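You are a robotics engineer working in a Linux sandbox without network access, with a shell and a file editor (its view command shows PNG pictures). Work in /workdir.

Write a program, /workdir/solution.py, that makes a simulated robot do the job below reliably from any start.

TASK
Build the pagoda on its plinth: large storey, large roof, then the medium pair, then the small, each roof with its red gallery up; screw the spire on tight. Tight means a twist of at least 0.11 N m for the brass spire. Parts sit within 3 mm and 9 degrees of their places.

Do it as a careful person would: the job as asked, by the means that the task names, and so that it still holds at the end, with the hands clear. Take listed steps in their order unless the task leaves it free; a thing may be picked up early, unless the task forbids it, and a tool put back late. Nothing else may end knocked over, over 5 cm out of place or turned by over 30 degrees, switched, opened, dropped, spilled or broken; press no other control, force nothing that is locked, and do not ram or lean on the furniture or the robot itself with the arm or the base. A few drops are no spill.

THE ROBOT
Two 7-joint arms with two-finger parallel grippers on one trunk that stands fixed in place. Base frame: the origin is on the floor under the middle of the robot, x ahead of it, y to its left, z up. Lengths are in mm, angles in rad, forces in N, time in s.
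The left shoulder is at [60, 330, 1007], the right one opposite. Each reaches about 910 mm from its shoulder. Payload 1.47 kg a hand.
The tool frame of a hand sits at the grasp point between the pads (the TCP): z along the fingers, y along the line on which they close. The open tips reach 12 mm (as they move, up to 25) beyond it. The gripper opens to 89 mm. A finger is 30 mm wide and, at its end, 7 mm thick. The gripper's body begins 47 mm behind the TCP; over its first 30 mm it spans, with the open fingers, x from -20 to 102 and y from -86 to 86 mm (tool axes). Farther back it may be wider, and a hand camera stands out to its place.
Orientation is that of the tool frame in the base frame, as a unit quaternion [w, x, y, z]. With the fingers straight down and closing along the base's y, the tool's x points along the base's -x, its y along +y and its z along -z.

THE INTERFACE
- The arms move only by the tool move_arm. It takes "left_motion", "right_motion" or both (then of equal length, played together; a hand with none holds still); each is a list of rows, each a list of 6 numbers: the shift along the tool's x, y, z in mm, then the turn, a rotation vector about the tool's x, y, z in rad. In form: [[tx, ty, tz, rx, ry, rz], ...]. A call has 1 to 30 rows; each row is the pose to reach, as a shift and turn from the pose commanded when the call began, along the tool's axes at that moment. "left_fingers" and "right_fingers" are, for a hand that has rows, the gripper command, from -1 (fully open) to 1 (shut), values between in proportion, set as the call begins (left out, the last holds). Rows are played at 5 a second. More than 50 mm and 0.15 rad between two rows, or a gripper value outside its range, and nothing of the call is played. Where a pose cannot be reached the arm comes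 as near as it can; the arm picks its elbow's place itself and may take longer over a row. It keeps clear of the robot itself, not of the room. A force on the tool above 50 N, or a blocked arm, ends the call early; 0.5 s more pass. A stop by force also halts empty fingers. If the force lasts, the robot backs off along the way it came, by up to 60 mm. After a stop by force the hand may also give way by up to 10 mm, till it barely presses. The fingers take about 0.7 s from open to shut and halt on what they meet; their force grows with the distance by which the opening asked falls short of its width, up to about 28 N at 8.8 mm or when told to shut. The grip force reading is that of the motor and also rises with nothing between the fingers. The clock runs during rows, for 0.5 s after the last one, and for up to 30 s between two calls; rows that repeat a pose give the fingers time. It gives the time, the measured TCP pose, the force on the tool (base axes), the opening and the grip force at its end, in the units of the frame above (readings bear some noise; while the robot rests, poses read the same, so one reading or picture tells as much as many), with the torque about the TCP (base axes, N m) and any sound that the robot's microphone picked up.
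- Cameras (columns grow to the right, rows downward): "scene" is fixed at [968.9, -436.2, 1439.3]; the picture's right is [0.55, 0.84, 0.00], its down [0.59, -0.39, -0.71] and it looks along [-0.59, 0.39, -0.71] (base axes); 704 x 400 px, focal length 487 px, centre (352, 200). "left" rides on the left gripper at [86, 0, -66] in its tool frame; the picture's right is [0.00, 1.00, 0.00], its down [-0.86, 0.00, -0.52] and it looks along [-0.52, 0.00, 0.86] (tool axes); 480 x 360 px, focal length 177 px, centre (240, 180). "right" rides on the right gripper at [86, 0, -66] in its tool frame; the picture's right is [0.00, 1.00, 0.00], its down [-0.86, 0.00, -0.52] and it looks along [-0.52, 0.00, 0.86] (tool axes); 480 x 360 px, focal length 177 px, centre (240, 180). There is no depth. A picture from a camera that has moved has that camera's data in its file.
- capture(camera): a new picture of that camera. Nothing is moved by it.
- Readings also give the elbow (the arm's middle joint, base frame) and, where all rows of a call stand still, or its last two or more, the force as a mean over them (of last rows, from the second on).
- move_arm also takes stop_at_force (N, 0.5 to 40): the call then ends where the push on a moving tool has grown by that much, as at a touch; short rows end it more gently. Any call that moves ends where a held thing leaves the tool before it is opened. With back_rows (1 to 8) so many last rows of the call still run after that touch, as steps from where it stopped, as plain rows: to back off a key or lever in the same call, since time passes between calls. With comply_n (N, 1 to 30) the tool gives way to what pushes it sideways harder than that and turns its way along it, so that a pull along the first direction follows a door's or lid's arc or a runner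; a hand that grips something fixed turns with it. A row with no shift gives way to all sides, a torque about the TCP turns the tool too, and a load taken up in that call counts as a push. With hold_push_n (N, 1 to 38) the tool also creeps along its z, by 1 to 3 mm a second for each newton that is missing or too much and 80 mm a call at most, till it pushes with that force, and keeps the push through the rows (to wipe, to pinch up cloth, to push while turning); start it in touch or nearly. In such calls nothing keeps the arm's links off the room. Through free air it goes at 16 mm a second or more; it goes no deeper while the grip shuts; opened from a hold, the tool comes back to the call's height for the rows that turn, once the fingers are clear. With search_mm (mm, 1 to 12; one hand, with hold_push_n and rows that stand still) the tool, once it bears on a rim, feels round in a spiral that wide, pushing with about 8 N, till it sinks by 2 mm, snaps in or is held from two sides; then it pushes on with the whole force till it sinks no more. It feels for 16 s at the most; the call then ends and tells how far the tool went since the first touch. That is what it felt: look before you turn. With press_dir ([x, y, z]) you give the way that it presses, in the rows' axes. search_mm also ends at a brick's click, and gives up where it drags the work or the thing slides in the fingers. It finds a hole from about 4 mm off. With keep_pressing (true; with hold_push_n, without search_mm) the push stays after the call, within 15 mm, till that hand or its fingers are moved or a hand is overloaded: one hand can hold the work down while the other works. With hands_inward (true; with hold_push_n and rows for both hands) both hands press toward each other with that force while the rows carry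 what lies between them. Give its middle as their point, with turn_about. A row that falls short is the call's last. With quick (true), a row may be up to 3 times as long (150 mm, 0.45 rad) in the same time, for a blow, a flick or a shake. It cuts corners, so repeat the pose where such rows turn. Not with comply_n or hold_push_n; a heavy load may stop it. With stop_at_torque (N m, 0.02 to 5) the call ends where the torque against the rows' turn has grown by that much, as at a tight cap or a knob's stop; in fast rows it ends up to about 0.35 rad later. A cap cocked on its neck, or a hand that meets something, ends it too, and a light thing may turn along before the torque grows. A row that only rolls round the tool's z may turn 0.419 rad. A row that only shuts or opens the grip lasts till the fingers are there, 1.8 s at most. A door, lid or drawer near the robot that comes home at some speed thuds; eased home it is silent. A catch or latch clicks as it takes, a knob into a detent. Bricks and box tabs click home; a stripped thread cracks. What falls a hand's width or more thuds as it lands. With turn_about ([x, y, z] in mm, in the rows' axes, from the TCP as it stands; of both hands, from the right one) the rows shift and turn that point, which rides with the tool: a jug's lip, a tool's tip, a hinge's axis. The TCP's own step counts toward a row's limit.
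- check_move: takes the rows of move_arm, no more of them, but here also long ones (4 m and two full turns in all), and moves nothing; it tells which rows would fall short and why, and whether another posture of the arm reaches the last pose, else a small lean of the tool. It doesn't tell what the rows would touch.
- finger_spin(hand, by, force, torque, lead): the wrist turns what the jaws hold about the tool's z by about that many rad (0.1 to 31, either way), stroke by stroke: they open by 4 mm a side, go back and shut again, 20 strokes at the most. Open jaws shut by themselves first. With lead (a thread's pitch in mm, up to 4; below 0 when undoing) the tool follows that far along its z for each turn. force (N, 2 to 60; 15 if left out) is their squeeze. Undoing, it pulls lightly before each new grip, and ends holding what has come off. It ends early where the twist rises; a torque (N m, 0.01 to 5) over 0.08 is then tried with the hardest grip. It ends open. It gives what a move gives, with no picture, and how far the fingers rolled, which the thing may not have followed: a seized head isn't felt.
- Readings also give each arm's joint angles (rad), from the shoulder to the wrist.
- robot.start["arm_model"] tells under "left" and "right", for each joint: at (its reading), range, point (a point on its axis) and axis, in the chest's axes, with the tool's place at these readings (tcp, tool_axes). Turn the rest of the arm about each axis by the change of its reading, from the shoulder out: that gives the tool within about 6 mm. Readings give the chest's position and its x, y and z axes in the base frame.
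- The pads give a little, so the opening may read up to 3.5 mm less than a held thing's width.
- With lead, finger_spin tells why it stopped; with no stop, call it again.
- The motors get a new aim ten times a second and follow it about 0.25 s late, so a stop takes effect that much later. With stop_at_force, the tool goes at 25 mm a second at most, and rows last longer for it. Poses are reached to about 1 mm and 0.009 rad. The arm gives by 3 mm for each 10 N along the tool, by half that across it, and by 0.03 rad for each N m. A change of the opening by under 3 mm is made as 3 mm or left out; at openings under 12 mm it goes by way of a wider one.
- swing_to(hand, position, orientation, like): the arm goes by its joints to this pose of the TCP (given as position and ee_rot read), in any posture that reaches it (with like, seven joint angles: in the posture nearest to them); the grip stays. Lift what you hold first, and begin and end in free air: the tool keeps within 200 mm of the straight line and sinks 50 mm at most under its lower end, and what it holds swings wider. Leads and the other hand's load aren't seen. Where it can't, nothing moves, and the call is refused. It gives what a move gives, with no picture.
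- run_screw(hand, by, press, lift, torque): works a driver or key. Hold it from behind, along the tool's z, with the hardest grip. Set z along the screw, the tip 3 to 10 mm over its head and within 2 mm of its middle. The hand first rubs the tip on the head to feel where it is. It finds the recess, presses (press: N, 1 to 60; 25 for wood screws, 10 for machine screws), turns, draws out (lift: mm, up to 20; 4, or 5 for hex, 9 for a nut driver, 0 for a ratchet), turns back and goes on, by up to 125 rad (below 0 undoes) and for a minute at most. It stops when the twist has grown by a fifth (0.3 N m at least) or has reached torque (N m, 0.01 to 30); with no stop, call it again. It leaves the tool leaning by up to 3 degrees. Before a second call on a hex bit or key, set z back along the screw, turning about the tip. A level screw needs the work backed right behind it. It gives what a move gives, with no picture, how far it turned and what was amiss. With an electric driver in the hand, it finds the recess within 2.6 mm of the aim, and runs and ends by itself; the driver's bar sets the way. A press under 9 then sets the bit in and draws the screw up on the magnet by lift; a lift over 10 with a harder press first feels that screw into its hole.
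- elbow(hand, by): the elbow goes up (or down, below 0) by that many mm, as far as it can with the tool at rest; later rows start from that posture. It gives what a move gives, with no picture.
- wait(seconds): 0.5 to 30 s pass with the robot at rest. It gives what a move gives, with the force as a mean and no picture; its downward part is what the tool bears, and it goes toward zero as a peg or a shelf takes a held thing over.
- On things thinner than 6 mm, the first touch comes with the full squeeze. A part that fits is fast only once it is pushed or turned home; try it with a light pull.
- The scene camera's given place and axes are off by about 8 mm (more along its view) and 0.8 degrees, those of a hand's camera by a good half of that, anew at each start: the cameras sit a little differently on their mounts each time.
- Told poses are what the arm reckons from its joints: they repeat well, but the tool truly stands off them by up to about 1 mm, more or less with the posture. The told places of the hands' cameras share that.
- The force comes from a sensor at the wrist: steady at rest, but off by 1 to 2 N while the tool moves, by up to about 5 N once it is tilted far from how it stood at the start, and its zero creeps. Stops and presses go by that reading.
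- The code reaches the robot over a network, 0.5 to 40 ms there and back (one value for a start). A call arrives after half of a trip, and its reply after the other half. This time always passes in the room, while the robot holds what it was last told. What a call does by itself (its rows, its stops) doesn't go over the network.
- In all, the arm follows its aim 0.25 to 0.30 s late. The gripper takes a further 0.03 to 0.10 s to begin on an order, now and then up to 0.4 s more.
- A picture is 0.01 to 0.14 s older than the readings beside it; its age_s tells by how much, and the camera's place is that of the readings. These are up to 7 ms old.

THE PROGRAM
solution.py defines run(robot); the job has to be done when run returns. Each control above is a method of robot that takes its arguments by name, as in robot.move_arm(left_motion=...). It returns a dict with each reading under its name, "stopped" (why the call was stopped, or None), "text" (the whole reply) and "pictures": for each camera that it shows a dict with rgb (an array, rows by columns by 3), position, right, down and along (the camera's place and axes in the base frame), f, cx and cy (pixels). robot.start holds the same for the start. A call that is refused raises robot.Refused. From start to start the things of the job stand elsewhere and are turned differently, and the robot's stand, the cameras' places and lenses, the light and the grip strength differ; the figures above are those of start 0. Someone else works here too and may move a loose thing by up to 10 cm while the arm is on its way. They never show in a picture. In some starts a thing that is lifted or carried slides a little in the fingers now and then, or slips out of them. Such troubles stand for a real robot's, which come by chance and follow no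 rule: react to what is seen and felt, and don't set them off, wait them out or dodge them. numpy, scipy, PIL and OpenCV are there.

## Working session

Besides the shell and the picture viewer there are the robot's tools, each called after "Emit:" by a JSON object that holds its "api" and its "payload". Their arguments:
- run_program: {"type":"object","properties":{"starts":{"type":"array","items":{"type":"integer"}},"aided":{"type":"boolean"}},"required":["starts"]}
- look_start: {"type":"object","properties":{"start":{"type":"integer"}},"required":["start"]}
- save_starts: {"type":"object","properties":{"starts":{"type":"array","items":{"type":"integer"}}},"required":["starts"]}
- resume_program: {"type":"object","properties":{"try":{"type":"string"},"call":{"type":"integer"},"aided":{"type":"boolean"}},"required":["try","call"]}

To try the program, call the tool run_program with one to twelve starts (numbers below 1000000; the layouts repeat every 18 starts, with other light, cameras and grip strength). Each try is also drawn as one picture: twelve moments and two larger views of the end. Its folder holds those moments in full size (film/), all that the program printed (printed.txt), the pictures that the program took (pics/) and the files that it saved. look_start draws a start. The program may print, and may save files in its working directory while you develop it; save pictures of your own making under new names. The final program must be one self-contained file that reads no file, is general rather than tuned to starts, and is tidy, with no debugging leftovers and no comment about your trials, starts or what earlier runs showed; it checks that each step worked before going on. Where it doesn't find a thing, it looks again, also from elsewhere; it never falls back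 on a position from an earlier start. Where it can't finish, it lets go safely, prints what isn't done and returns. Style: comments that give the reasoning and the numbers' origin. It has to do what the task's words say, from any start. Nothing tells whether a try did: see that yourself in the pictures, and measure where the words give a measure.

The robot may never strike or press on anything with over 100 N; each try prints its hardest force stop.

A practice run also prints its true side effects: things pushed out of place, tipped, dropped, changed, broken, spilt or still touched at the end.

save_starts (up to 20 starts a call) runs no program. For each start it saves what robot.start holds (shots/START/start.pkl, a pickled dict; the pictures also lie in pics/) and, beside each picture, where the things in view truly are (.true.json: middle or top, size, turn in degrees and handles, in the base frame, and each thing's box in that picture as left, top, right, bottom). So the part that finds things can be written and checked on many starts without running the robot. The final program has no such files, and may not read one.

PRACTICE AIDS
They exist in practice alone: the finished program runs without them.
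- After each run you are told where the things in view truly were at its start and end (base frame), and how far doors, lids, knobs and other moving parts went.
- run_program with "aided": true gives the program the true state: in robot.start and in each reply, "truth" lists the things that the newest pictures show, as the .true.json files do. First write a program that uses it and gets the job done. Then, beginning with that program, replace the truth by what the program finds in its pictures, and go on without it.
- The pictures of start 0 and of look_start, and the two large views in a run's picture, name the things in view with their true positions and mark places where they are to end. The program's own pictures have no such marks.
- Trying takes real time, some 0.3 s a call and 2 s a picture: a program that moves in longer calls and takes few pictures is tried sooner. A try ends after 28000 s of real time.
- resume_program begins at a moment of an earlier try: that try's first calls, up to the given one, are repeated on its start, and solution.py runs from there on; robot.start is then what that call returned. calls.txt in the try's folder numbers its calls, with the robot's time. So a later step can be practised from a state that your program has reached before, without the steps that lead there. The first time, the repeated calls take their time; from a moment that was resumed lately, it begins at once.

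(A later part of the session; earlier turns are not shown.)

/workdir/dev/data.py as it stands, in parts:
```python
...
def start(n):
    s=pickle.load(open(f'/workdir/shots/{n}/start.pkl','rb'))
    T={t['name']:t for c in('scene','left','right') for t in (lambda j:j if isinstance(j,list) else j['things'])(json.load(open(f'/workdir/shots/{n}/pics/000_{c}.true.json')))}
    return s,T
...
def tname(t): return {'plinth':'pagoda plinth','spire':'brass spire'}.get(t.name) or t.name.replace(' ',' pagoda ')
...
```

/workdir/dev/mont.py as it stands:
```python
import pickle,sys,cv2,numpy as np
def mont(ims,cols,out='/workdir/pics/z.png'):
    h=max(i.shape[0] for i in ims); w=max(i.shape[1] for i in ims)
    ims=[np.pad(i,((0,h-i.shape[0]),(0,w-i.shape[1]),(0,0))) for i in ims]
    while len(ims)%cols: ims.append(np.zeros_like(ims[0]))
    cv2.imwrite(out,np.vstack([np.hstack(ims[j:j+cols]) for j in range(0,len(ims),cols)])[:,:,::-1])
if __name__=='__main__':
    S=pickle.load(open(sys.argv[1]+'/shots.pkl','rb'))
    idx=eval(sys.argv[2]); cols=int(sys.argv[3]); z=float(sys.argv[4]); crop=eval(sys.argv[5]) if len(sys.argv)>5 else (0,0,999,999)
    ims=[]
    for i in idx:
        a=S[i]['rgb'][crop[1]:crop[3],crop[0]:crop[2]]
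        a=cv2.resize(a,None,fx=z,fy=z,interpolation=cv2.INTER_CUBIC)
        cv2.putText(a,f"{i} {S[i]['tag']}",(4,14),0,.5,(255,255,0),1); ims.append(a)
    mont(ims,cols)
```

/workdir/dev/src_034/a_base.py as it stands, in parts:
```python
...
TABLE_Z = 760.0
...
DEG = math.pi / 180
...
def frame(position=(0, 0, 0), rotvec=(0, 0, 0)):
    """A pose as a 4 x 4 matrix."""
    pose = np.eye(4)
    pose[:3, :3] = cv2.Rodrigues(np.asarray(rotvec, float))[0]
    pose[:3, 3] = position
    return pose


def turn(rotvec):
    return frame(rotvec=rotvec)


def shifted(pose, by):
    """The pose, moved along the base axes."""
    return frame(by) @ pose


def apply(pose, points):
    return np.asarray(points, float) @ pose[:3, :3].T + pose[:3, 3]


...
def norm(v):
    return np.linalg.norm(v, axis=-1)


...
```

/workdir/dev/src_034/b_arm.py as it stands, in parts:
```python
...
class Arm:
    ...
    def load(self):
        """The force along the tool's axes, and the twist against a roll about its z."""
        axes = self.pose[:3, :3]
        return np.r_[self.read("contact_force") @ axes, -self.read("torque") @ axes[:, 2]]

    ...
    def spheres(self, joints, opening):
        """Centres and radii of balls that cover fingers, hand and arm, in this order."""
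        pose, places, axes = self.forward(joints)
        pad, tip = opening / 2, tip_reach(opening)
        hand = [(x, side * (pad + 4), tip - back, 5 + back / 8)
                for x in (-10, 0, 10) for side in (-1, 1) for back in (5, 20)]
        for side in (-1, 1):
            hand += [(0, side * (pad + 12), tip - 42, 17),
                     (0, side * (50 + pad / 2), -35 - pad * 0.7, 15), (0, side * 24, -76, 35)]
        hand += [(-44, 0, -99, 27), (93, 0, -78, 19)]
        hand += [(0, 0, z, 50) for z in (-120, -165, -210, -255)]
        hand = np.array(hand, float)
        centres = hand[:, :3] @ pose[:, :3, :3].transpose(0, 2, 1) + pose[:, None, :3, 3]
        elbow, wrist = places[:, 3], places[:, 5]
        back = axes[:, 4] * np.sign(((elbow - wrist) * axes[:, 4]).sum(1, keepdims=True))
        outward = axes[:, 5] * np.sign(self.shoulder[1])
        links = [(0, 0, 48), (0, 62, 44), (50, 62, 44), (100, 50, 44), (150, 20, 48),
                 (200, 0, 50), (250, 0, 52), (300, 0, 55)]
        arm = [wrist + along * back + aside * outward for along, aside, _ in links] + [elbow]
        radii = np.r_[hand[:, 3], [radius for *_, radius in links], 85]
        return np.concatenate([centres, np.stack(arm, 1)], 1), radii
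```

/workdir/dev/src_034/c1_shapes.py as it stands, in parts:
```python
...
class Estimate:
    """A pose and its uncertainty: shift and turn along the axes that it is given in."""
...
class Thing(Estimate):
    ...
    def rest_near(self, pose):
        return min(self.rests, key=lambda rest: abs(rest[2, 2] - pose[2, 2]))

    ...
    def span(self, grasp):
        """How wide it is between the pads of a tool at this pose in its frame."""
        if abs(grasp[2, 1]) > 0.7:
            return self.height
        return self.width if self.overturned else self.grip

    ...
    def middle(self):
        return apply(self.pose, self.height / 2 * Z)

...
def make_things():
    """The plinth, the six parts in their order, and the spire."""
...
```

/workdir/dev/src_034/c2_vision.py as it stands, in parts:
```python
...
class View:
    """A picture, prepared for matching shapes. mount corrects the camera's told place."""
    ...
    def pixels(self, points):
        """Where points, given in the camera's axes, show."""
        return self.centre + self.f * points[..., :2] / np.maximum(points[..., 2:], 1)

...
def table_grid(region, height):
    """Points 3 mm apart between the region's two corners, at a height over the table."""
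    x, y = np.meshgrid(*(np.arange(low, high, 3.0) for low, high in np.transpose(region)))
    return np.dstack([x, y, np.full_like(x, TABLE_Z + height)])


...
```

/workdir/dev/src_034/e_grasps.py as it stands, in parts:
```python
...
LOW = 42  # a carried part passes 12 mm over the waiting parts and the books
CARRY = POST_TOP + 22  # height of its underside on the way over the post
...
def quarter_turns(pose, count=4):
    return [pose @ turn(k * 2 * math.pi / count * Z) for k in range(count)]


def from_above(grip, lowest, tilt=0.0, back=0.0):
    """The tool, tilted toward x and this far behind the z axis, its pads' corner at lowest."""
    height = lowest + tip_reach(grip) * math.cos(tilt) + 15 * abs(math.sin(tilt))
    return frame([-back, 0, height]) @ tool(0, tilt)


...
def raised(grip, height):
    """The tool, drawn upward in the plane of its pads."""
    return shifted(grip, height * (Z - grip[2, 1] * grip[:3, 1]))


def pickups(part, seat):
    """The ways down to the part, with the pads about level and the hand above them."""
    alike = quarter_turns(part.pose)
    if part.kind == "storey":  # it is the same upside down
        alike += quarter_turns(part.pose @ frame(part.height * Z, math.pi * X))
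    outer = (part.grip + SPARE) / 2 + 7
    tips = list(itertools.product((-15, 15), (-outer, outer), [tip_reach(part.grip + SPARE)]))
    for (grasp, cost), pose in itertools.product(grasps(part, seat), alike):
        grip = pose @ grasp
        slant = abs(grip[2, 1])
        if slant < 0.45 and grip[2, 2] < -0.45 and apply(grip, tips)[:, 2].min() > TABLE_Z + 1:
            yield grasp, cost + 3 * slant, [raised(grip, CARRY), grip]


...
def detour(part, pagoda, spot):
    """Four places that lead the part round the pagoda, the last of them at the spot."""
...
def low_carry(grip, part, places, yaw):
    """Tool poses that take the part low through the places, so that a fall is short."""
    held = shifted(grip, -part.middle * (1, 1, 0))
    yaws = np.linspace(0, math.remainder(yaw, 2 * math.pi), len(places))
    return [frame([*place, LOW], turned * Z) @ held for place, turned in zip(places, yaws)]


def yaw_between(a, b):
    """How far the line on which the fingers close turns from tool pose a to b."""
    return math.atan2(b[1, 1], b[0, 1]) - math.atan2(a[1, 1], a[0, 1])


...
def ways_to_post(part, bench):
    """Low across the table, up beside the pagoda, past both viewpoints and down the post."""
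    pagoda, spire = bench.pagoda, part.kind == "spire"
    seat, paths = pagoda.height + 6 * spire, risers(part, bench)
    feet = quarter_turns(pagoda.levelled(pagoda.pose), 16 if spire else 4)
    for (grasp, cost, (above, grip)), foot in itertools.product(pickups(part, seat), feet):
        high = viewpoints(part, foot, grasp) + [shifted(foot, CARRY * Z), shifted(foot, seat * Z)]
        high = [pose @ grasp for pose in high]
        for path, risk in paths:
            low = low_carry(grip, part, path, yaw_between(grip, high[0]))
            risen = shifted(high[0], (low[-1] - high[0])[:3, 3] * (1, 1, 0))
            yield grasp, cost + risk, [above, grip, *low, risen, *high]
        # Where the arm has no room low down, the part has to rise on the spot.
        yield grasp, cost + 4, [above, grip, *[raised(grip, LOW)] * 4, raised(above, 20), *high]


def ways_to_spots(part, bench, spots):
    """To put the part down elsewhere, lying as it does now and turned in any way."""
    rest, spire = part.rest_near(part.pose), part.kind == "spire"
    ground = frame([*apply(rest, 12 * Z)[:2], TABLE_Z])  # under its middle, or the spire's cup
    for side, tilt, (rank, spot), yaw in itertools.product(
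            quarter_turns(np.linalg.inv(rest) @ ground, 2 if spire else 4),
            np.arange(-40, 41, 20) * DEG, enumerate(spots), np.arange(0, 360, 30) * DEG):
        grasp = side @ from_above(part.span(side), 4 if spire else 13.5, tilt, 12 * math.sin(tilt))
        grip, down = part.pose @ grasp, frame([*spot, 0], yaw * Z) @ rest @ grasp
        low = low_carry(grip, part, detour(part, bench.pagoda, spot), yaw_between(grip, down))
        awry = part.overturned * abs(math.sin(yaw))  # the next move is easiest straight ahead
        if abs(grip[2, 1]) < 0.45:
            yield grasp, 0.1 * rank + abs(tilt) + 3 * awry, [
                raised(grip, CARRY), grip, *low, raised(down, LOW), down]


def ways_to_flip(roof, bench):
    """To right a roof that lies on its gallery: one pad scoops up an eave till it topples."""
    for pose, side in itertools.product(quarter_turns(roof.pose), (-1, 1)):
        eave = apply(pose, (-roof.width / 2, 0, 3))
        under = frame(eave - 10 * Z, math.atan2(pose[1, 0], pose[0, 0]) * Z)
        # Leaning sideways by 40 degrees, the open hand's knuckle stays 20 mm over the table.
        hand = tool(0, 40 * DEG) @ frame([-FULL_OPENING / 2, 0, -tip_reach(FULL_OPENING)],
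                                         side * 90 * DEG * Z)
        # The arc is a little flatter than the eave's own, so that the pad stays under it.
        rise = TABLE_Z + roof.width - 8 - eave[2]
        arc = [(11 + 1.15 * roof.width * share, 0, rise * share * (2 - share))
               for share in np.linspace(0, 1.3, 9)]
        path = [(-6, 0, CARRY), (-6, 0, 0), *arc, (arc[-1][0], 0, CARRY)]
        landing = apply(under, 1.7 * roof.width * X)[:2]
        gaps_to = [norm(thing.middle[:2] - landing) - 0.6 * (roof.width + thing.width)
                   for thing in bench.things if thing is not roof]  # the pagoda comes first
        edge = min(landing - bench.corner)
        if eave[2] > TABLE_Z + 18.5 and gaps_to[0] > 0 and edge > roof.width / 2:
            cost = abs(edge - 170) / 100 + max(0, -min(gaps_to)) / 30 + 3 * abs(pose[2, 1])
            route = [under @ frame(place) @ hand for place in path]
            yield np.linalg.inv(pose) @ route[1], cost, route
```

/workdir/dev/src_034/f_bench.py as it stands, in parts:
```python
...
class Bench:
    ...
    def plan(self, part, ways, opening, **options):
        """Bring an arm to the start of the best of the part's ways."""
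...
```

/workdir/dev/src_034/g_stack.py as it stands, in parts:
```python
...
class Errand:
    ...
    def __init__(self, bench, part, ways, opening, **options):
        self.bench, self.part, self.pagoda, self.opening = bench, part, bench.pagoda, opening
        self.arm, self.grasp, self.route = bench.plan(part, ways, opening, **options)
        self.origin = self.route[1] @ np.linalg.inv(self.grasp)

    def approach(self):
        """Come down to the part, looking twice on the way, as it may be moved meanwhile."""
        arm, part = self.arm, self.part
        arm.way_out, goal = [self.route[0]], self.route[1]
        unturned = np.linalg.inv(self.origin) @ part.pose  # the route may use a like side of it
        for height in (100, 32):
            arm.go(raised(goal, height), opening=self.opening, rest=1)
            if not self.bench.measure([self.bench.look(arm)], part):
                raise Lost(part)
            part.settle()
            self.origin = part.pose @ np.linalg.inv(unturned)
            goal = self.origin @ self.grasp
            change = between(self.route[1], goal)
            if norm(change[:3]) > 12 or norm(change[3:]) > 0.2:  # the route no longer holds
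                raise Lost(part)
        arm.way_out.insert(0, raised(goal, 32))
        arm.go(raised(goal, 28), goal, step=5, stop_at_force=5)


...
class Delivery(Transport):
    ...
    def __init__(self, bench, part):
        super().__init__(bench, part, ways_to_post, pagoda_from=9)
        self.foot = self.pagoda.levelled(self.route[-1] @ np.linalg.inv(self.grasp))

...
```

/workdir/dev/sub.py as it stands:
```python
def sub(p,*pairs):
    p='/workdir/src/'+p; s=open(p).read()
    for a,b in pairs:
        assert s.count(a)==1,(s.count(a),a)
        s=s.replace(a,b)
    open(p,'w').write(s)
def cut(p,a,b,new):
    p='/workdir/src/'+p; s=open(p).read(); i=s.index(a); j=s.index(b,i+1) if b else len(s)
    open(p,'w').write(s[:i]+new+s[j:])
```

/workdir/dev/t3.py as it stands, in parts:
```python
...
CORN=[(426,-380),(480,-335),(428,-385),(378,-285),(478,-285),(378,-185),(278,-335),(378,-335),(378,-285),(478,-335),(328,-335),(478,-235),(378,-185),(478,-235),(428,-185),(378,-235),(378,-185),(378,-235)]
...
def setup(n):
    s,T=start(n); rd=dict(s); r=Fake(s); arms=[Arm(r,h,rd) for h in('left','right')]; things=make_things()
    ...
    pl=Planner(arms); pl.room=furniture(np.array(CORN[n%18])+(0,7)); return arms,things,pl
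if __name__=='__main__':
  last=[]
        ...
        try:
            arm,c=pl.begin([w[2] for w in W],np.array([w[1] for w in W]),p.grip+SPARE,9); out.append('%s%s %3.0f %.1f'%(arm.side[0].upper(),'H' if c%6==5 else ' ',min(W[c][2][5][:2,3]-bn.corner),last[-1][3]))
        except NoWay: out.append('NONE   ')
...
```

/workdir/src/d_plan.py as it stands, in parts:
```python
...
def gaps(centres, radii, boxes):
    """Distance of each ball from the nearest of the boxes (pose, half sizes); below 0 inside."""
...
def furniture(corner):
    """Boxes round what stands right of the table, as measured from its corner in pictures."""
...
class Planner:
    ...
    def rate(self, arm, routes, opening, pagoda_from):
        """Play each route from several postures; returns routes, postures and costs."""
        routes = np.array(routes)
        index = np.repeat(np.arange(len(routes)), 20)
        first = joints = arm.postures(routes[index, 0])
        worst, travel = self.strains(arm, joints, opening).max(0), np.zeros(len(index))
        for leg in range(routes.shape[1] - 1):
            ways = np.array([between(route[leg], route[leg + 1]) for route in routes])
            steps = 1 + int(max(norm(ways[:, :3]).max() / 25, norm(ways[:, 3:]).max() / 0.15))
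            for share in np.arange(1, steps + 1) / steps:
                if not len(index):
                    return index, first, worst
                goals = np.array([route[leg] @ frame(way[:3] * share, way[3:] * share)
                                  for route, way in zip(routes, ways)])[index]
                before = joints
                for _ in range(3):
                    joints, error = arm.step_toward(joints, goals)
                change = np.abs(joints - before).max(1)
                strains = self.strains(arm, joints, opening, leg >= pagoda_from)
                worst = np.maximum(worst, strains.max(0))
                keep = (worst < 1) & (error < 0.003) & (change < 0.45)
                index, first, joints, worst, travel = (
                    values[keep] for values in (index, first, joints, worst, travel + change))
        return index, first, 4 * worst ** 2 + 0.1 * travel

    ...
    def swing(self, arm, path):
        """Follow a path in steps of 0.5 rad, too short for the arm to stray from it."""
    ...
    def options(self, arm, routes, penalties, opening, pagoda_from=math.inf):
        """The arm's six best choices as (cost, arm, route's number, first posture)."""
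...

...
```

Emit:
{"api": "run_program", "payload": {"starts": [0], "aided": true}}

```text
start 0: the program ran to its end; ended at 13 s after 8 calls; force stops 0; side effects: none; picture: runs/038_start0/film.png
truly, at the start (base frame, mm): pagoda plinth middle [603.0, -128.0, 853.0], turned -83.0 degrees; large pagoda storey middle [603.0, -324.0, 776.0], turned -166.0 degrees; large pagoda roof middle [611.0, 12.0, 772.0], turned -87.0 degrees; medium pagoda storey middle [481.0, 41.0, 774.0], turned -8.0 degrees; medium pagoda roof middle [620.0, -235.0, 772.0], turned -90.0 degrees; small pagoda storey middle [498.0, -287.0, 772.0], turned 117.0 degrees; small pagoda roof middle [495.0, -86.0, 772.0], turned -96.0 degrees; brass spire middle [603.0, 120.0, 769.0], turned -79.0 degrees; recipe card middle [745.0, 160.0, 761.0], turned -86.0 degrees; new paperback middle [758.0, -8.0, 782.0], turned -97.0 degrees; paperback book middle [755.0, -10.0, 768.0], turned -84.0 degrees; cassette middle [740.0, -310.0, 764.0], turned -82.0 degrees
truly, at the end (base frame, mm): pagoda plinth middle [603.0, -128.0, 853.0], turned -83.0 degrees; large pagoda storey middle [603.0, -324.0, 776.0], turned -166.0 degrees; large pagoda roof middle [611.0, 12.0, 772.0], turned -87.0 degrees; medium pagoda storey middle [481.0, 41.0, 774.0], turned -8.0 degrees; medium pagoda roof middle [620.0, -235.0, 772.0], turned -90.0 degrees; small pagoda storey middle [498.0, -287.0, 772.0], turned 117.0 degrees; small pagoda roof middle [495.0, -86.0, 772.0], turned -96.0 degrees; brass spire middle [603.0, 120.0, 769.0], turned -79.0 degrees; recipe card middle [745.0, 160.0, 761.0], turned -86.0 degrees; recipe card middle [845.0, 175.0, 761.0], turned -93.0 degrees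; new paperback middle [758.0, -8.0, 782.0], turned -97.0 degrees; right bench drawer middle [639.0, -15.0, 645.0], slid to 0.0 (shut 0.0, open 320.0); paperback book middle [755.0, -10.0, 768.0], turned -84.0 degrees; left bench drawer middle [639.0, 595.0, 645.0], slid to 0.0 (shut 0.0, open 320.0); sponge middle [930.0, 310.0, 776.0]; rubber stamp middle [900.0, 60.0, 799.0], turned -90.0 degrees
truly, parts that move: right bench drawer slides from 0 (shut) to 320 (open) mm: 0 at the start, 0 to 0 on the way, 0 at the end; left bench drawer slides from 0 (shut) to 320 (open) mm: 0 at the start, 0 to 0 on the way, 0 at the end
ok None
ok None
ok None
ok None
```

```bash
cd /workdir && python3 - <<'EOF'
import sys; sys.path.insert(0,'dev')
from sub import *
cut('b_arm.py','        elbow, wrist = places[:, 3]',None,'''        elbow, wrist = places[:, 3], places[:, 5]
        back = axes[:, 4] * np.sign(((elbow - wrist) * axes[:, 4]).sum(1, keepdims=True))
        # Both ends of the forearm are cranked sideways, along the axis of the joint there.
        at_elbow, at_wrist = -axes[:, 3], -axes[:, 5]
        arm = [(wrist + along * back + aside * at_wrist, radius) for along, aside, radius in (
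            (0, -25, 50), (0, 62, 44), (50, 62, 44), (100, 50, 44), (150, 10, 55), (200, 0, 52))]
        arm += [(wrist + along * back + aside * at_elbow, 55)
                for along, aside in ((250, 20), (295, 35), (295, 85))]
        arm += [(elbow + 75 * at_elbow, 55), (elbow - 10 * at_elbow, 75)]
        balls, radii = zip(*arm)
        return np.concatenate([centres, np.stack(balls, 1)], 1), np.r_[hand[:, 3], radii]

''')
EOF
cat > dev/t19.py <<'EOF'
import sys; sys.path.insert(0,'/workdir/dev')
import data; from data import *
from t3 import *
arms,things,pl=setup(6); ims=[]
def dr(p,a,q,m):
    c,r=a.spheres(np.array(q)[None],52)
    v=View(p,Estimate(frame(m),MOUNT_DOUBT)); z=1.3
    im=cv2.resize(p['rgb'],None,fx=z,fy=z,interpolation=cv2.INTER_CUBIC); im=(255*(im/255.)**.8).astype(np.uint8)
    L=apply(np.linalg.inv(v.pose),c[0])
    for u,l,rr in list(zip(v.pixels(L),L,r))[20:]:
        if l[2]>50: cv2.circle(im,tuple((u*z).astype(int).tolist()),int(z*v.f*rr/l[2]),(0,255,0),1)
    ims.append(im); return c,r
for s,P in pickle.load(open('runs/037_start78/st.pkl','rb'))[1:]: c,r=dr(P['left'],arms[1],s['right_joint angles'],[4.8,3.3,9.3])
print(gaps(c,r,furniture(np.array([279,-327])))[0,24:])
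for s,P in pickle.load(open('runs/038_start0/st.pkl','rb'))[1:]: dr(P['right'],arms[0],s['left_joint angles'],[0,0,0])
for a in arms: print(a.axes, a.zero)
cv2.imwrite('pics/z.png',np.vstack([np.hstack(ims[:3]),np.hstack(ims[3:])])[...,::-1])
EOF
python3 dev/t19.py
```

```text
[181.82 117.58  89.18  78.56  94.89  97.99  66.02  45.56  -4.39  47.19  91.98]
[[ 0.    0.   -1.  ]
 [ 0.6   0.8   0.  ]
 [ 0.15 -0.11 -0.98]
 [ 0.63  0.78  0.01]
 [-0.77  0.62  0.13]
 [ 0.63  0.78 -0.  ]
 [-0.    0.    1.  ]] [ 0.65 -0.19  0.03  1.89  0.01  1.44 -2.46]
[[ 0.    0.    1.  ]
 [-0.85  0.52  0.  ]
 [-0.39 -0.64  0.66]
 [-0.61  0.72  0.34]
 [ 0.73  0.67 -0.1 ]
 [-0.68  0.74  0.  ]
 [ 0.    0.   -1.  ]] [ 1.02 -0.86 -0.46  2.48 -0.35  1.47 -2.4 ]
```

View /workdir/pics/z.png

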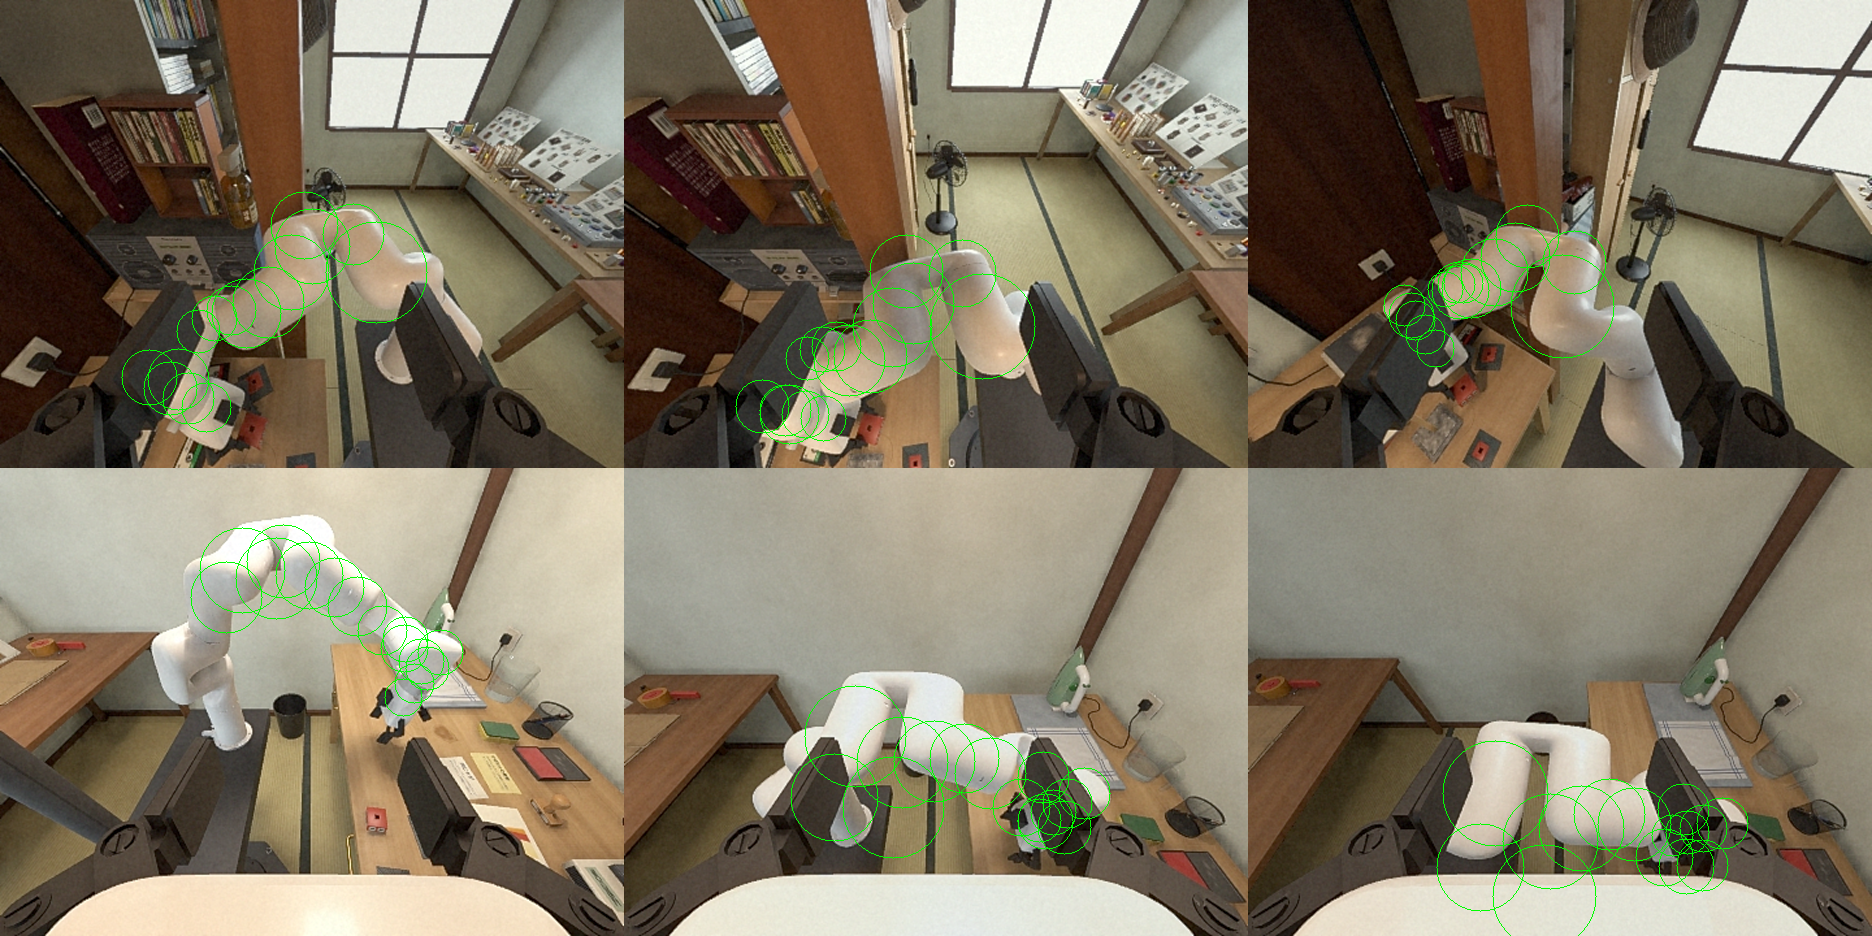

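```bash
cd /workdir && python3 - <<'EOF'
import sys; sys.path.insert(0,'dev')
from sub import *
sub('b_arm.py',('''        # Both ends of the forearm are cranked sideways, along the axis of the joint there.
        at_elbow, at_wrist = -axes[:, 3], -axes[:, 5]
''','''        # Both ends of the forearm are cranked outward, along the axis of the joint there.
        at_elbow, at_wrist = (axes[:, k] * np.sign(self.shoulder[1]) for k in (3, 5))
'''))
EOF
python3 dev/t19.py | head -1
python3 - <<'EOF'
import sys; sys.path.insert(0,'/workdir/dev')
from data import *
from t3 import CORN
for n in range(18):
    s,T=start(n); print(n,CORN[n],*[tuple(int(v) for v in T[tname(t)]['centre'][:2]) for t in make_things()])
import os; print(sorted(map(int,os.listdir('/workdir/shots'))))
s,T=start(0)
for k,t in T.items(): print(k,np.array(t['centre'])-(*CORN[0],760),t.get('size'),t.get('yaw'))
EOF
```

```text
[181.82 117.58  89.18  78.56  94.89  97.99  66.02  45.56  -4.39  47.19  91.98]
0 (426, -380) (603, -128) (603, -324) (611, 12) (481, 41) (620, -235) (498, -287) (495, -86) (603, 120)
1 (480, -335) (682, -41) (566, -204) (671, 123) (654, 226) (668, -186) (551, -277) (560, -53) (551, 53)
2 (428, -385) (607, -115) (585, -329) (608, 164) (651, 0) (636, -225) (539, -248) (495, -159) (491, 138)
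3 (378, -285) (582, -12) (460, -108) (543, 121) (486, 229) (562, -178) (437, -197) (471, -6) (558, 236)
4 (478, -285) (660, 0) (669, -211) (650, 125) (624, 255) (668, -114) (522, -156) (533, 53) (559, 165)
5 (378, -185) (578, 150) (556, 42) (453, 185) (592, 275) (576, -76) (462, 87) (544, 374) (391, 309)
6 (278, -335) (470, -55) (428, -153) (467, 96) (350, 144) (481, -259) (340, 50) (343, -83) (290, 179)
7 (378, -335) (574, -100) (439, -145) (539, 225) (597, 108) (571, -272) (461, -224) (450, 0) (525, 72)
8 (378, -285) (567, -14) (445, -134) (556, 218) (442, 206) (580, -173) (466, -210) (437, -1) (459, 89)
9 (478, -335) (662, -100) (552, -163) (647, 50) (543, 76) (686, -221) (571, -275) (543, -83) (541, 202)
10 (328, -335) (510, -49) (370, -120) (512, 73) (400, 118) (414, -227) (544, -248) (396, -22) (507, 175)
11 (478, -235) (640, 62) (567, -54) (608, 185) (538, 296) (659, -61) (533, -143) (529, 47) (504, 210)
12 (378, -185) (577, 120) (492, -133) (560, 262) (432, 7) (531, -16) (594, -120) (484, 392) (442, 152)
13 (478, -235) (683, 66) (576, -37) (571, 192) (690, 258) (585, -135) (686, -36) (566, 57) (571, 307)
14 (428, -185) (623, 217) (501, 182) (614, 376) (526, 261) (617, -38) (569, 109) (577, -143) (444, 306)
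15 (378, -235) (535, 64) (563, -168) (561, 227) (436, -36) (530, -50) (452, -190) (425, 137) (403, 363)
16 (378, -185) (559, 119) (445, -2) (517, 237) (586, 402) (535, -107) (438, -128) (448, 107) (592, -1)
17 (378, -235) (580, 23) (578, -184) (580, 170) (547, 348) (559, -92) (465, -168) (464, -74) (451, 101)
[0, 1, 2, 3, 4, 5, 6, 7, 8, 9, 10, 11, 12, 13, 14, 15, 16, 17, 18, 19, 20, 21, 22, 23, 24, 25, 26, 27, 28, 29, 30, 31, 32, 33, 34, 35, 36, 37, 38, 39, 40, 41, 42, 43, 44, 45, 46, 47, 48, 49, 50, 51, 52, 53, 54, 55, 56, 57, 58, 59, 60, 61, 62, 63, 64, 65, 66, 67, 68, 69, 70, 71, 72, 73, 74, 78, 82, 96]
pagoda plinth [177. 252.  93.] [88.0, 88.0, 185.0] -83.0
large pagoda storey [177.  56.  16.] [52.0, 52.0, 32.0] -166.0
large pagoda roof [185. 392.  12.] [92.0, 92.0, 23.0] -87.0
medium pagoda storey [ 55. 421.  14.] [44.0, 44.0, 28.0] -8.0
medium pagoda roof [194. 145.  12.] [80.0, 80.0, 23.0] -90.0
small pagoda storey [72. 93. 12.] [36.0, 36.0, 25.0] 117.0
small pagoda roof [ 69. 294.  12.] [68.0, 68.0, 23.0] -96.0
brass spire [177. 500.   9.] [26.0, 25.0, 70.0] -79.0
recipe card [319. 540.   1.] [127.0, 76.0, 2.0] -86.0
new paperback [332. 372.  22.] [150.0, 105.0, 12.0] -97.0
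paperback book [329. 370.   8.] [150.0, 105.0, 16.0] -84.0
cassette [314.  70.   4.] [100.0, 64.0, 9.0] -82.0
```

View /workdir/pics/z.png

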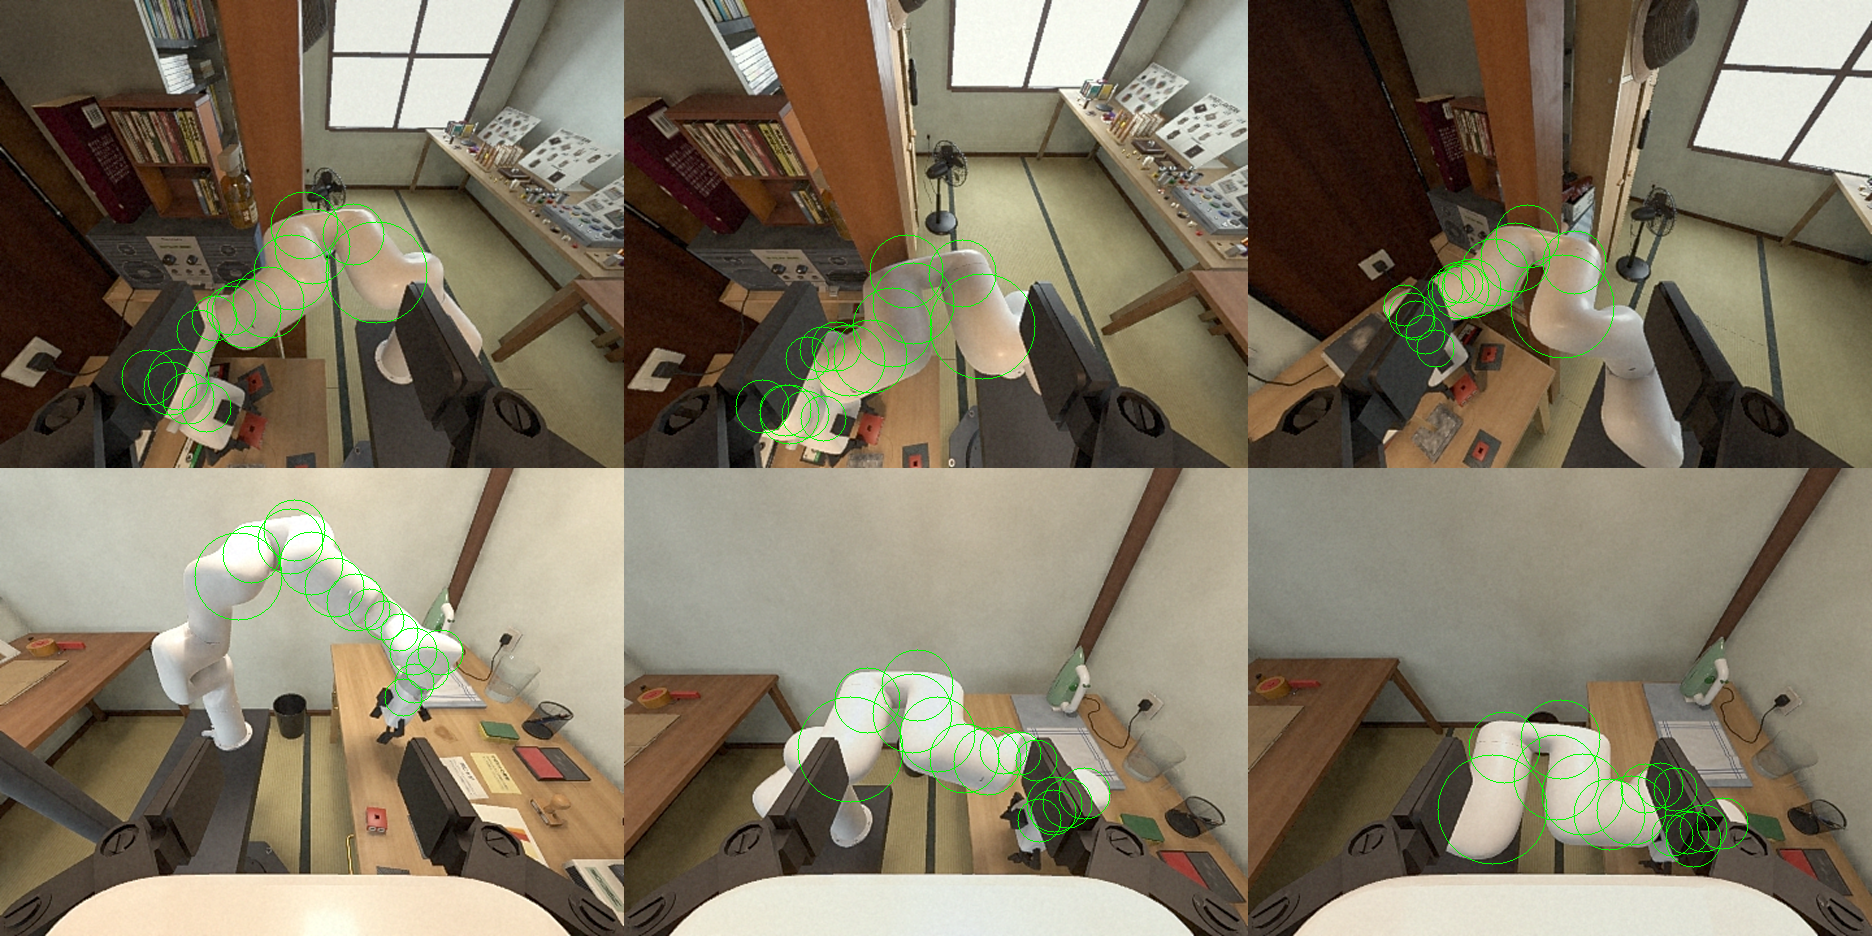

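```bash
cd /workdir && for r in runs/0{20,30,35}_*; do [ -f $r/log.txt ] && grep -q "give up [0-2]\.\|fallen" $r/log.txt && { echo "== $r $(grep -m1 'find plinth' $r/log.txt | grep -o 'array(\[[^]]*\]' | head -1)"; grep "give up\|fallen\|RELAY\|FLIP\|Not done" $r/log.txt | cut -c1-70; }; done
```

```text
== runs/020_start20 array([ 605., -116.]
 94  155   give up 0.0 108 45
106  169   fallen True [649.  25. 782.] [179.  90.  89.] [43.44 43.38 
== runs/020_start26 array([561., -16.]
 74  124   give up 0.0 111 42
 87  143   fallen True [601. 116. 774.] [88. 90.  2.] [35.51 35.42 35.
157  269   give up 0.0 173 42
170  288   fallen False [ 482. -223.  778.] [180.  90.  90.] [20.23 20
178  308   fallen True [ 482. -222.  778.] [180.  90.  90.] [ 33.9   3
182  324 RELAY
261  450   give up 35.9 0 207
279  479   fallen True [ 476. -102.  779.] [179.  89.  90.] [29.99 29.
344  601   give up 0.0 167 56
357  617   fallen True [489. 132. 769.] [172.  90.  98.] [ 23.8   23.3
== runs/020_start41 array([578., 152.]
166  278   give up 0.0 186 56
177  292   fallen True [524. 358. 769.] [173.  88.  97.] [24.27 24.22 
== runs/020_start50 array([621., 215.]
144  236   give up 0.0 221 42
156  250   fallen False [596. -55. 772.] [90. 90.  0.] [26.81 26.79 25
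166  271   fallen True [597. -53. 772.] [90. 91.  1.] [ 55.24  55.24  
183  309   fallen False [545. -99. 772.] [90. 90.  0.] [ 28.84  28.76 
194  331   fallen True [547. -98. 771.] [90. 90.  0.] [ 59.69  59.64  
231  401   give up 25.6 68 198
248  433   fallen True [443. 305. 768.] [171.  89.  99.] [28.91 27.56 
264  470   give up 26.0 66 199
282  501   fallen True [443. 304. 770.] [170.  88.  99.] [21.87 21.72 
298  534   give up 26.0 67 198
315  566   fallen True [443. 303. 768.] [169.  90. 101.] [27.4  27.01 
331  605   give up 26.0 66 198
349  635   fallen True [443. 303. 770.] [170.  89.  99.] [23.81 23.72 
== runs/030_start69 array([537.,  68.]
 76  128   give up 0.0 119 41
 88  142   fallen True [436. -35. 774.] [89. 89.  1.] [37.53 37.51 37.
== runs/035_start74 array([ 599., -119.]
200  344   give up 0.0 172 55
212  360   fallen True [573.  18. 769.] [172.  90.  98.] [21.42 21.2  
222  390   give up 0.0 164 76
235  405   fallen True [612.   7. 768.] [170.  90. 100.] [15.92 15.89 
== runs/035_start78 array([463., -63.]
 36   63   give up 52.0 98 44
 52   86   fallen True [ 428. -152.  777.] [91. 92.  2.] [56.25 54.92 
135  245   give up 0.0 132 192
148  263   fallen True [ 583. -121.  781.] [89. 90.  1.] [ 90.7   90.1
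202  377   give up 0.0 123 100
214  393   fallen True [465.  67. 771.] [90. 90.  0.] [ 74.08  74.    
== runs/035_start81 array([ 666., -106.]
 62  100   give up 0.0 147 41
 74  114   fallen True [640.  48. 772.] [90. 90.  0.] [102.47 102.45 1
 84  141   give up 0.0 142 205
 96  153   fallen True [659.  35. 772.] [90. 91.  1.] [100.04  99.66  
204  360   give up 0.0 120 42
216  376   fallen True [542. -83. 771.] [90. 90.  0.] [66.48 66.45 66.
== runs/035_start83 array([635.,  60.]
 88  152   give up 0.0 106 201
100  165   fallen True [712. 136. 774.] [89. 90.  1.] [31.06 30.7  30.
103  178 RELAY
117  202   fallen True [712. 136. 773.] [90. 90.  1.] [ 41.    40.83  
121  222 RELAY
136  250   fallen True [712. 136. 773.] [88. 91.  2.] [ 40.75  40.71  
140  266 RELAY
153  293   fallen True [712. 136. 774.] [88. 91.  2.] [30.82 30.65 29.
156  310 RELAY
169  336   fallen True [712. 136. 774.] [89. 90.  1.] [32.07 32.03 31.
172  350 RELAY
== runs/035_start84 array([578., 113.]
 95  157   give up 43.9 32 192
113  186   fallen True [433.   5. 773.] [90. 90.  0.] [ 38.14  37.81  
```

```bash
cd /workdir && cat > dev/t20.py <<'EOF'
"""fallen parts close round the pagoda: which have a way (direct, or by relay)?"""
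import sys; sys.path.insert(0,'/workdir/dev')
import data; from data import *
from t3 import *
import types
data.log=lambda *a: None
def scene(n,i):
    arms,(B,*parts),pl=setup(n); bn=types.SimpleNamespace(pagoda=B,corner=np.array(CORN[n])+(0,7),things=[B]+parts[i:])
    for a,q in zip(arms,([0.19,-0.97,-0.5,2.34,-0.41,1.69,2.63],[0.49,-0.79,-0.09,2.37,-0.06,1.56,-2.02] if n==6 else [0,-0.97,-0.3,2.34,-0.3,1.69,2.63])): a.swing(np.array(q))
    tiers=[(10,185),(88,22)]
    for q in parts[:i]: tiers+=[(q.width,B.height+4),(q.grip,B.height+q.height)]; B.height+=q.height
    pl.loose=[q.bounds for q in parts[i+1:]]; pl.pagoda=[(B.pose,(w/2,w/2,t)) for w,t in tiers]
    return arms,pl,bn,parts[i]
def spots(p,bn):
    B=bn.pagoda; P=table_grid([bn.corner+p.width/2+10,bn.corner+(265-p.width/2,800)],0).reshape(-1,3)[:,:2]
    for q in bn.things:
        if q is not p: P=P[norm(P-q.middle[:2])>.7*(p.width+q.width)+35]
    S=[]
    while len(S)<3: S.append(P[norm(P-(B.middle[0]-120,B.middle[1]/2)).argmin()].tolist()); P=P[norm(P-S[-1])>70]
    return S
def best(arms,pl,W,op,pf=99):
    if not W: return None
    for a in sorted(arms,key=lambda a:norm(a.shoulder-W[0][2][1][:3,3])):
        o=pl.options(a,[w[2] for w in W],np.array([w[1] for w in W]),op,pf)
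        if o: return o[0][0],W[o[0][2]]
def case(k):
    rng=np.random.default_rng(k); n=k%18; i=int(rng.integers(7)); arms,pl,bn,p=scene(n,i); B=bn.pagoda
    while 1:
        a=rng.uniform(0,6.283); r=rng.uniform(70,190); xy=B.middle[:2]+r*np.array([np.cos(a),np.sin(a)])
        p.pose=frame([*xy,0],rng.uniform(0,6.3)*Z)@p.rests[int(p.kind=='storey' and rng.random()<.25)]
        E=apply(p.pose,p.shape.edges[:,:3])
        if gaps(E,0,pl.loose+pl.pagoda+[(frame([*(bn.corner+(330,370)),774]),(55,78,14))]).min()>1 and min(xy-bn.corner)>10: break
    return n,arms,pl,bn,p,r,a
if __name__=='__main__':
  for k in eval(sys.argv[1]):
    n,arms,pl,bn,p,r,a=case(k); t0=time.time(); op=min(88.7,p.span(np.eye(4))+SPARE); head='%3d L%-2d %-13s %s r%3.0f a%4.0f x%3.0f'%(k,n,p.name,'side' if p.overturned else '    ',r,math.remainder(a,6.283)/DEG,p.middle[0])
    o=best(arms,pl,list(ways_to_post(p,bn)),op,9); res='post %.1f'%o[0] if o else None
    if not o:
        o=best(arms,pl,list(ways_to_spots(p,bn,spots(p,bn))),op); res='NONE'
        if o:
            p.pose=o[1][2][-1]@np.linalg.inv(o[1][0]); o2=best(arms,pl,list(ways_to_post(p,bn)),op,9); res='relay %.1f '%o[0]+('post' if o2 else 'STUCK')
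    print(head,res,'%.0fs'%(time.time()-t0),flush=True)
EOF
export OMP_NUM_THREADS=1; (timeout 550 python3 dev/t20.py "range(0,72)" > /tmp/a.txt &  timeout 550 python3 dev/t20.py "range(72,144)" > /tmp/b.txt; wait); cat /tmp/a.txt /tmp/b.txt | wc -l; cat /tmp/a.txt /tmp/b.txt | grep -v "[0-9] post [0-9]\."
```

```text
144
  5 L5  small storey  side r132 a -69 x625 relay 0.4 post 13s
  7 L7  spire              r163 a -37 x706 relay 2.1 post 16s
 13 L13 spire              r167 a -52 x785 NONE 4s
 15 L15 spire              r111 a -66 x592 relay 4.7 STUCK 11s
 18 L0  spire              r104 a-102 x593 relay 0.8 post 20s
 19 L1  small storey       r103 a -27 x774 NONE 9s
 20 L2  spire              r 85 a 166 x513 relay 1.7 post 18s
 32 L14 spire              r115 a-154 x514 relay 3.2 post 20s
 33 L15 spire              r113 a-148 x440 relay 1.2 post 22s
 36 L0  medium storey side r 96 a -24 x691 relay 0.6 post 10s
 39 L3  spire              r 86 a-166 x494 NONE 8s
 42 L6  large storey  side r173 a 158 x310 relay 0.7 post 13s
 54 L0  medium storey side r127 a -25 x718 relay 1.4 post 9s
 55 L1  spire              r 96 a -47 x750 NONE 5s
 58 L4  medium roof        r176 a -21 x825 NONE 8s
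 61 L7  medium storey side r190 a  -1 x764 relay 3.9 STUCK 6s
 66 L12 spire              r 79 a-111 x541 NONE 8s
 72 L0  spire              r 98 a   2 x710 NONE 5s
 74 L2  large roof         r165 a  -8 x770 relay 2.7 post 7s
 79 L7  large storey       r103 a -58 x628 relay 0.5 post 16s
 84 L12 small storey  side r160 a -36 x706 relay 2.4 post 7s
 85 L13 small storey  side r 98 a -74 x709 relay 0.9 post 8s
 98 L8  medium storey side r 79 a -54 x614 relay 0.7 post 8s
117 L9  large storey  side r173 a-159 x500 relay 0.9 post 19s
118 L10 medium storey      r103 a -22 x605 relay 0.4 post 11s
119 L11 medium storey side r 86 a  -8 x725 NONE 7s
126 L0  medium storey side r 78 a -21 x676 NONE 9s
127 L1  medium roof        r102 a -67 x722 NONE 9s
143 L17 spire              r131 a  -8 x702 relay 3.0 post 11s
```

```bash
cd /workdir && cat > dev/t21.py <<'EOF'
import sys; sys.path.insert(0,'/workdir/dev')
import data; from data import *
from t20 import *
def ways(part,bench,spots,start,tilts,leans):
    rest, spire = part.rest_near(part.pose), part.kind == "spire"
    ground = frame([*apply(rest, 12 * Z)[:2], TABLE_Z])
    for side, tilt, lean in itertools.product(quarter_turns(np.linalg.inv(rest) @ ground, 2 if spire else 4),np.array(tilts) * DEG,np.array(leans)*DEG):
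        grasp = side @ frame(12*Z,lean*X)@frame(-12*Z)@ from_above(part.span(side), 4 if spire else 13.5, tilt, 12 * math.sin(tilt))
        grip = part.pose @ grasp
        for _ in range(4): yield (round(tilt/DEG),round(lean/DEG)), abs(tilt), [raised(grip, start), grip, raised(grip,LOW)]
for k in [13,19,39,55,58,66,72,119,126,127,-1]:
    if k<0:
        arms,pl,bn,p=scene(11,2); p.pose=frame([716,138,0],45*DEG*Z)@p.rests[0]
    else: n,arms,pl,bn,p,r,a=case(k)
    out=[]
    for start,tilts,leans,spare in ((CARRY,range(-40,41,20),[0],16),(110,range(-40,41,20),[0],16),(110,range(-60,61,10),[0],16),(110,range(-60,61,20),[-20,20],16),(110,range(-60,61,20),[0],8)):
        o=best(arms,pl,list(ways(p,bn,[],start,tilts,leans)),min(88.7,p.span(np.eye(4))+spare)); out.append('%-16s'%('%.1f %s'%(o[0],o[1][0]) if o else '-'))
    print(k,p.name,*out,flush=True)
EOF
OMP_NUM_THREADS=1 python3 dev/t21.py
```

```text
13 spire -                -                -                0.2 (0, -20)     -               
19 small storey -                -                -                3.9 (20, 20)     -               
39 spire -                -                -                3.4 (-40, -20)   -               
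55 spire 2.5 (40, 0)      0.6 (20, 0)      0.6 (20, 0)      1.0 (40, -20)    0.6 (20, 0)     
58 medium roof -                -                -                0.5 (20, -20)    -               
66 spire -                -                -                -                -               
72 spire -                -                4.2 (10, 0)      -                -               
119 medium storey -                -                -                3.8 (20, -20)    -               
126 medium storey -                -                3.0 (10, 0)      3.8 (0, 20)      -               
127 medium roof -                0.5 (0, 0)       0.5 (0, 0)       0.2 (0, -20)     0.5 (0, 0)      
-1 medium storey 3.5 (0, 0)       0.3 (0, 0)       0.3 (0, 0)       0.2 (0, 20)      0.3 (0, 0)      
```

```bash
cd /workdir && cp -r src dev/src_035 && python3 - <<'EOF'
import sys; sys.path.insert(0,'dev')
from sub import *
sub('e_grasps.py',
('''def pickups(part, seat):''','''def descent(grip):
    """Down to a grip from over the post's top; at that height the arms reach 620 mm ahead."""
    high = raised(grip, CARRY)
    return [shifted(high, -np.clip(high[0, 3] - 620, 0, 100) * X), raised(grip, 100), grip]


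def pickups(part, seat):'''),
('''    """The ways down to the part, with the pads about level and the hand above them."""''','''    """Grasps, costs and grips with the pads about level and the hand above them."""'''),
('cost + 3 * slant, [raised(grip, CARRY), grip]','cost + 3 * slant, grip'),
('(grasp, cost, (above, grip)), foot','(grasp, cost, grip), foot'),
('[above, grip, *low, risen, *high]','[*descent(grip), *low, risen, *high]'),
('''        yield grasp, cost + 4, [above, grip, *[raised(grip, LOW)] * 4, raised(above, 20), *high]''',
 '''        rise = [raised(grip, height) for height in np.linspace(LOW, CARRY + 20, 5)]
        yield grasp, cost + 4, [*descent(grip), *rise, *high]'''),
('''        path = [(-6, 0, CARRY), (-6, 0, 0), *arc,''','''        path = [(-6, 0, 0), *arc,'''),
('''            route = [under @ frame(place) @ hand for place in path]
            yield np.linalg.inv(pose) @ route[1], cost, route''','''            first, *scoop = (under @ frame(place) @ hand for place in path)
            yield np.linalg.inv(pose) @ first, cost, descent(first) + scoop'''))
cut('e_grasps.py','def ways_to_spots','def ways_to_flip','''def ways_to_spots(part, bench, spots):
    """To put the part down elsewhere, lying as it does now and turned in any way.

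    Close to the pagoda or far out, the hand may have to lean sideways as well.
    """
    rest, spire = part.rest_near(part.pose), part.kind == "spire"
    # 12 mm over the table, in its middle or in the spire's cup.
    waist = np.linalg.inv(rest) @ frame([*apply(rest, 12 * Z)[:2], TABLE_Z + 12])
    for side, tilt, lean in itertools.product(
            quarter_turns(waist, 2 if spire else 4),
            np.radians([-40, -20, 0, 20, 40]), np.radians([-20, 0, 20])):
        grasp = side @ turn(lean * X) @ from_above(
            part.span(side), -8 if spire else 1.5, tilt, 12 * math.sin(tilt))
        grip = part.pose @ grasp
        if abs(grip[2, 1]) > 0.45:
            continue
        for (rank, spot), yaw in itertools.product(enumerate(spots), np.arange(0, 360, 45) * DEG):
            down = frame([*spot, 0], yaw * Z) @ rest @ grasp
            low = low_carry(grip, part, detour(part, bench.pagoda, spot), yaw_between(grip, down))
            awry = part.overturned * abs(math.sin(yaw))  # the next move is easiest straight ahead
            cost = 0.1 * rank + abs(tilt) + 6 * abs(lean) + 3 * awry
            yield grasp, cost, [*descent(grip), *low, shifted(down, LOW * Z), down]


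''')
sub('d_plan.py',("np.repeat(np.arange(len(routes)), 20)","np.repeat(np.arange(len(routes)), min(20, 15000 // len(routes)))"))
sub('g_stack.py',
("self.arm, self.grasp, self.route = bench.plan(part, ways, opening, **options)\n","self.arm, self.grasp, (self.entry, *self.route) = bench.plan(part, ways, opening, **options)\n"),
("arm.way_out, goal = [self.route[0]], self.route[1]","arm.way_out, goal = [self.route[0], self.entry], self.route[1]"),
("pagoda_from=9","pagoda_from=10"))
EOF
sed -i 's/op,9)/op,10)/g' dev/t20.py; sed -i 's/SPARE,9)/SPARE,10)/g' dev/t3.py dev/t10.py
export OMP_NUM_THREADS=1; (timeout 550 python3 dev/t20.py "[13,19,39,55,58,66,15]" > /tmp/a.txt &  timeout 550 python3 dev/t20.py "[72,119,126,127,61,5,84]" > /tmp/b.txt; wait); cat /tmp/a.txt /tmp/b.txt
```

```text
 13 L13 spire              r167 a -52 x785 relay 2.8 post 15s
 19 L1  small storey       r103 a -27 x774 relay 6.2 post 15s
 39 L3  spire              r 86 a-166 x494 relay 5.5 post 17s
 55 L1  spire              r 96 a -47 x750 relay 3.6 post 14s
 58 L4  medium roof        r176 a -21 x825 relay 2.8 post 14s
 66 L12 spire              r 79 a-111 x541 NONE 13s
 15 L15 spire              r111 a -66 x592 relay 4.6 post 17s
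 72 L0  spire              r 98 a   2 x710 NONE 12s
119 L11 medium storey side r 86 a  -8 x725 relay 6.1 post 7s
126 L0  medium storey side r 78 a -21 x676 relay 6.3 post 7s
127 L1  medium roof        r102 a -67 x722 post 3.1 3s
 61 L7  medium storey side r190 a  -1 x764 relay 1.4 STUCK 7s
  5 L5  small storey  side r132 a -69 x625 relay 0.4 post 11s
 84 L12 small storey  side r160 a -36 x706 relay 1.0 post 9s
```

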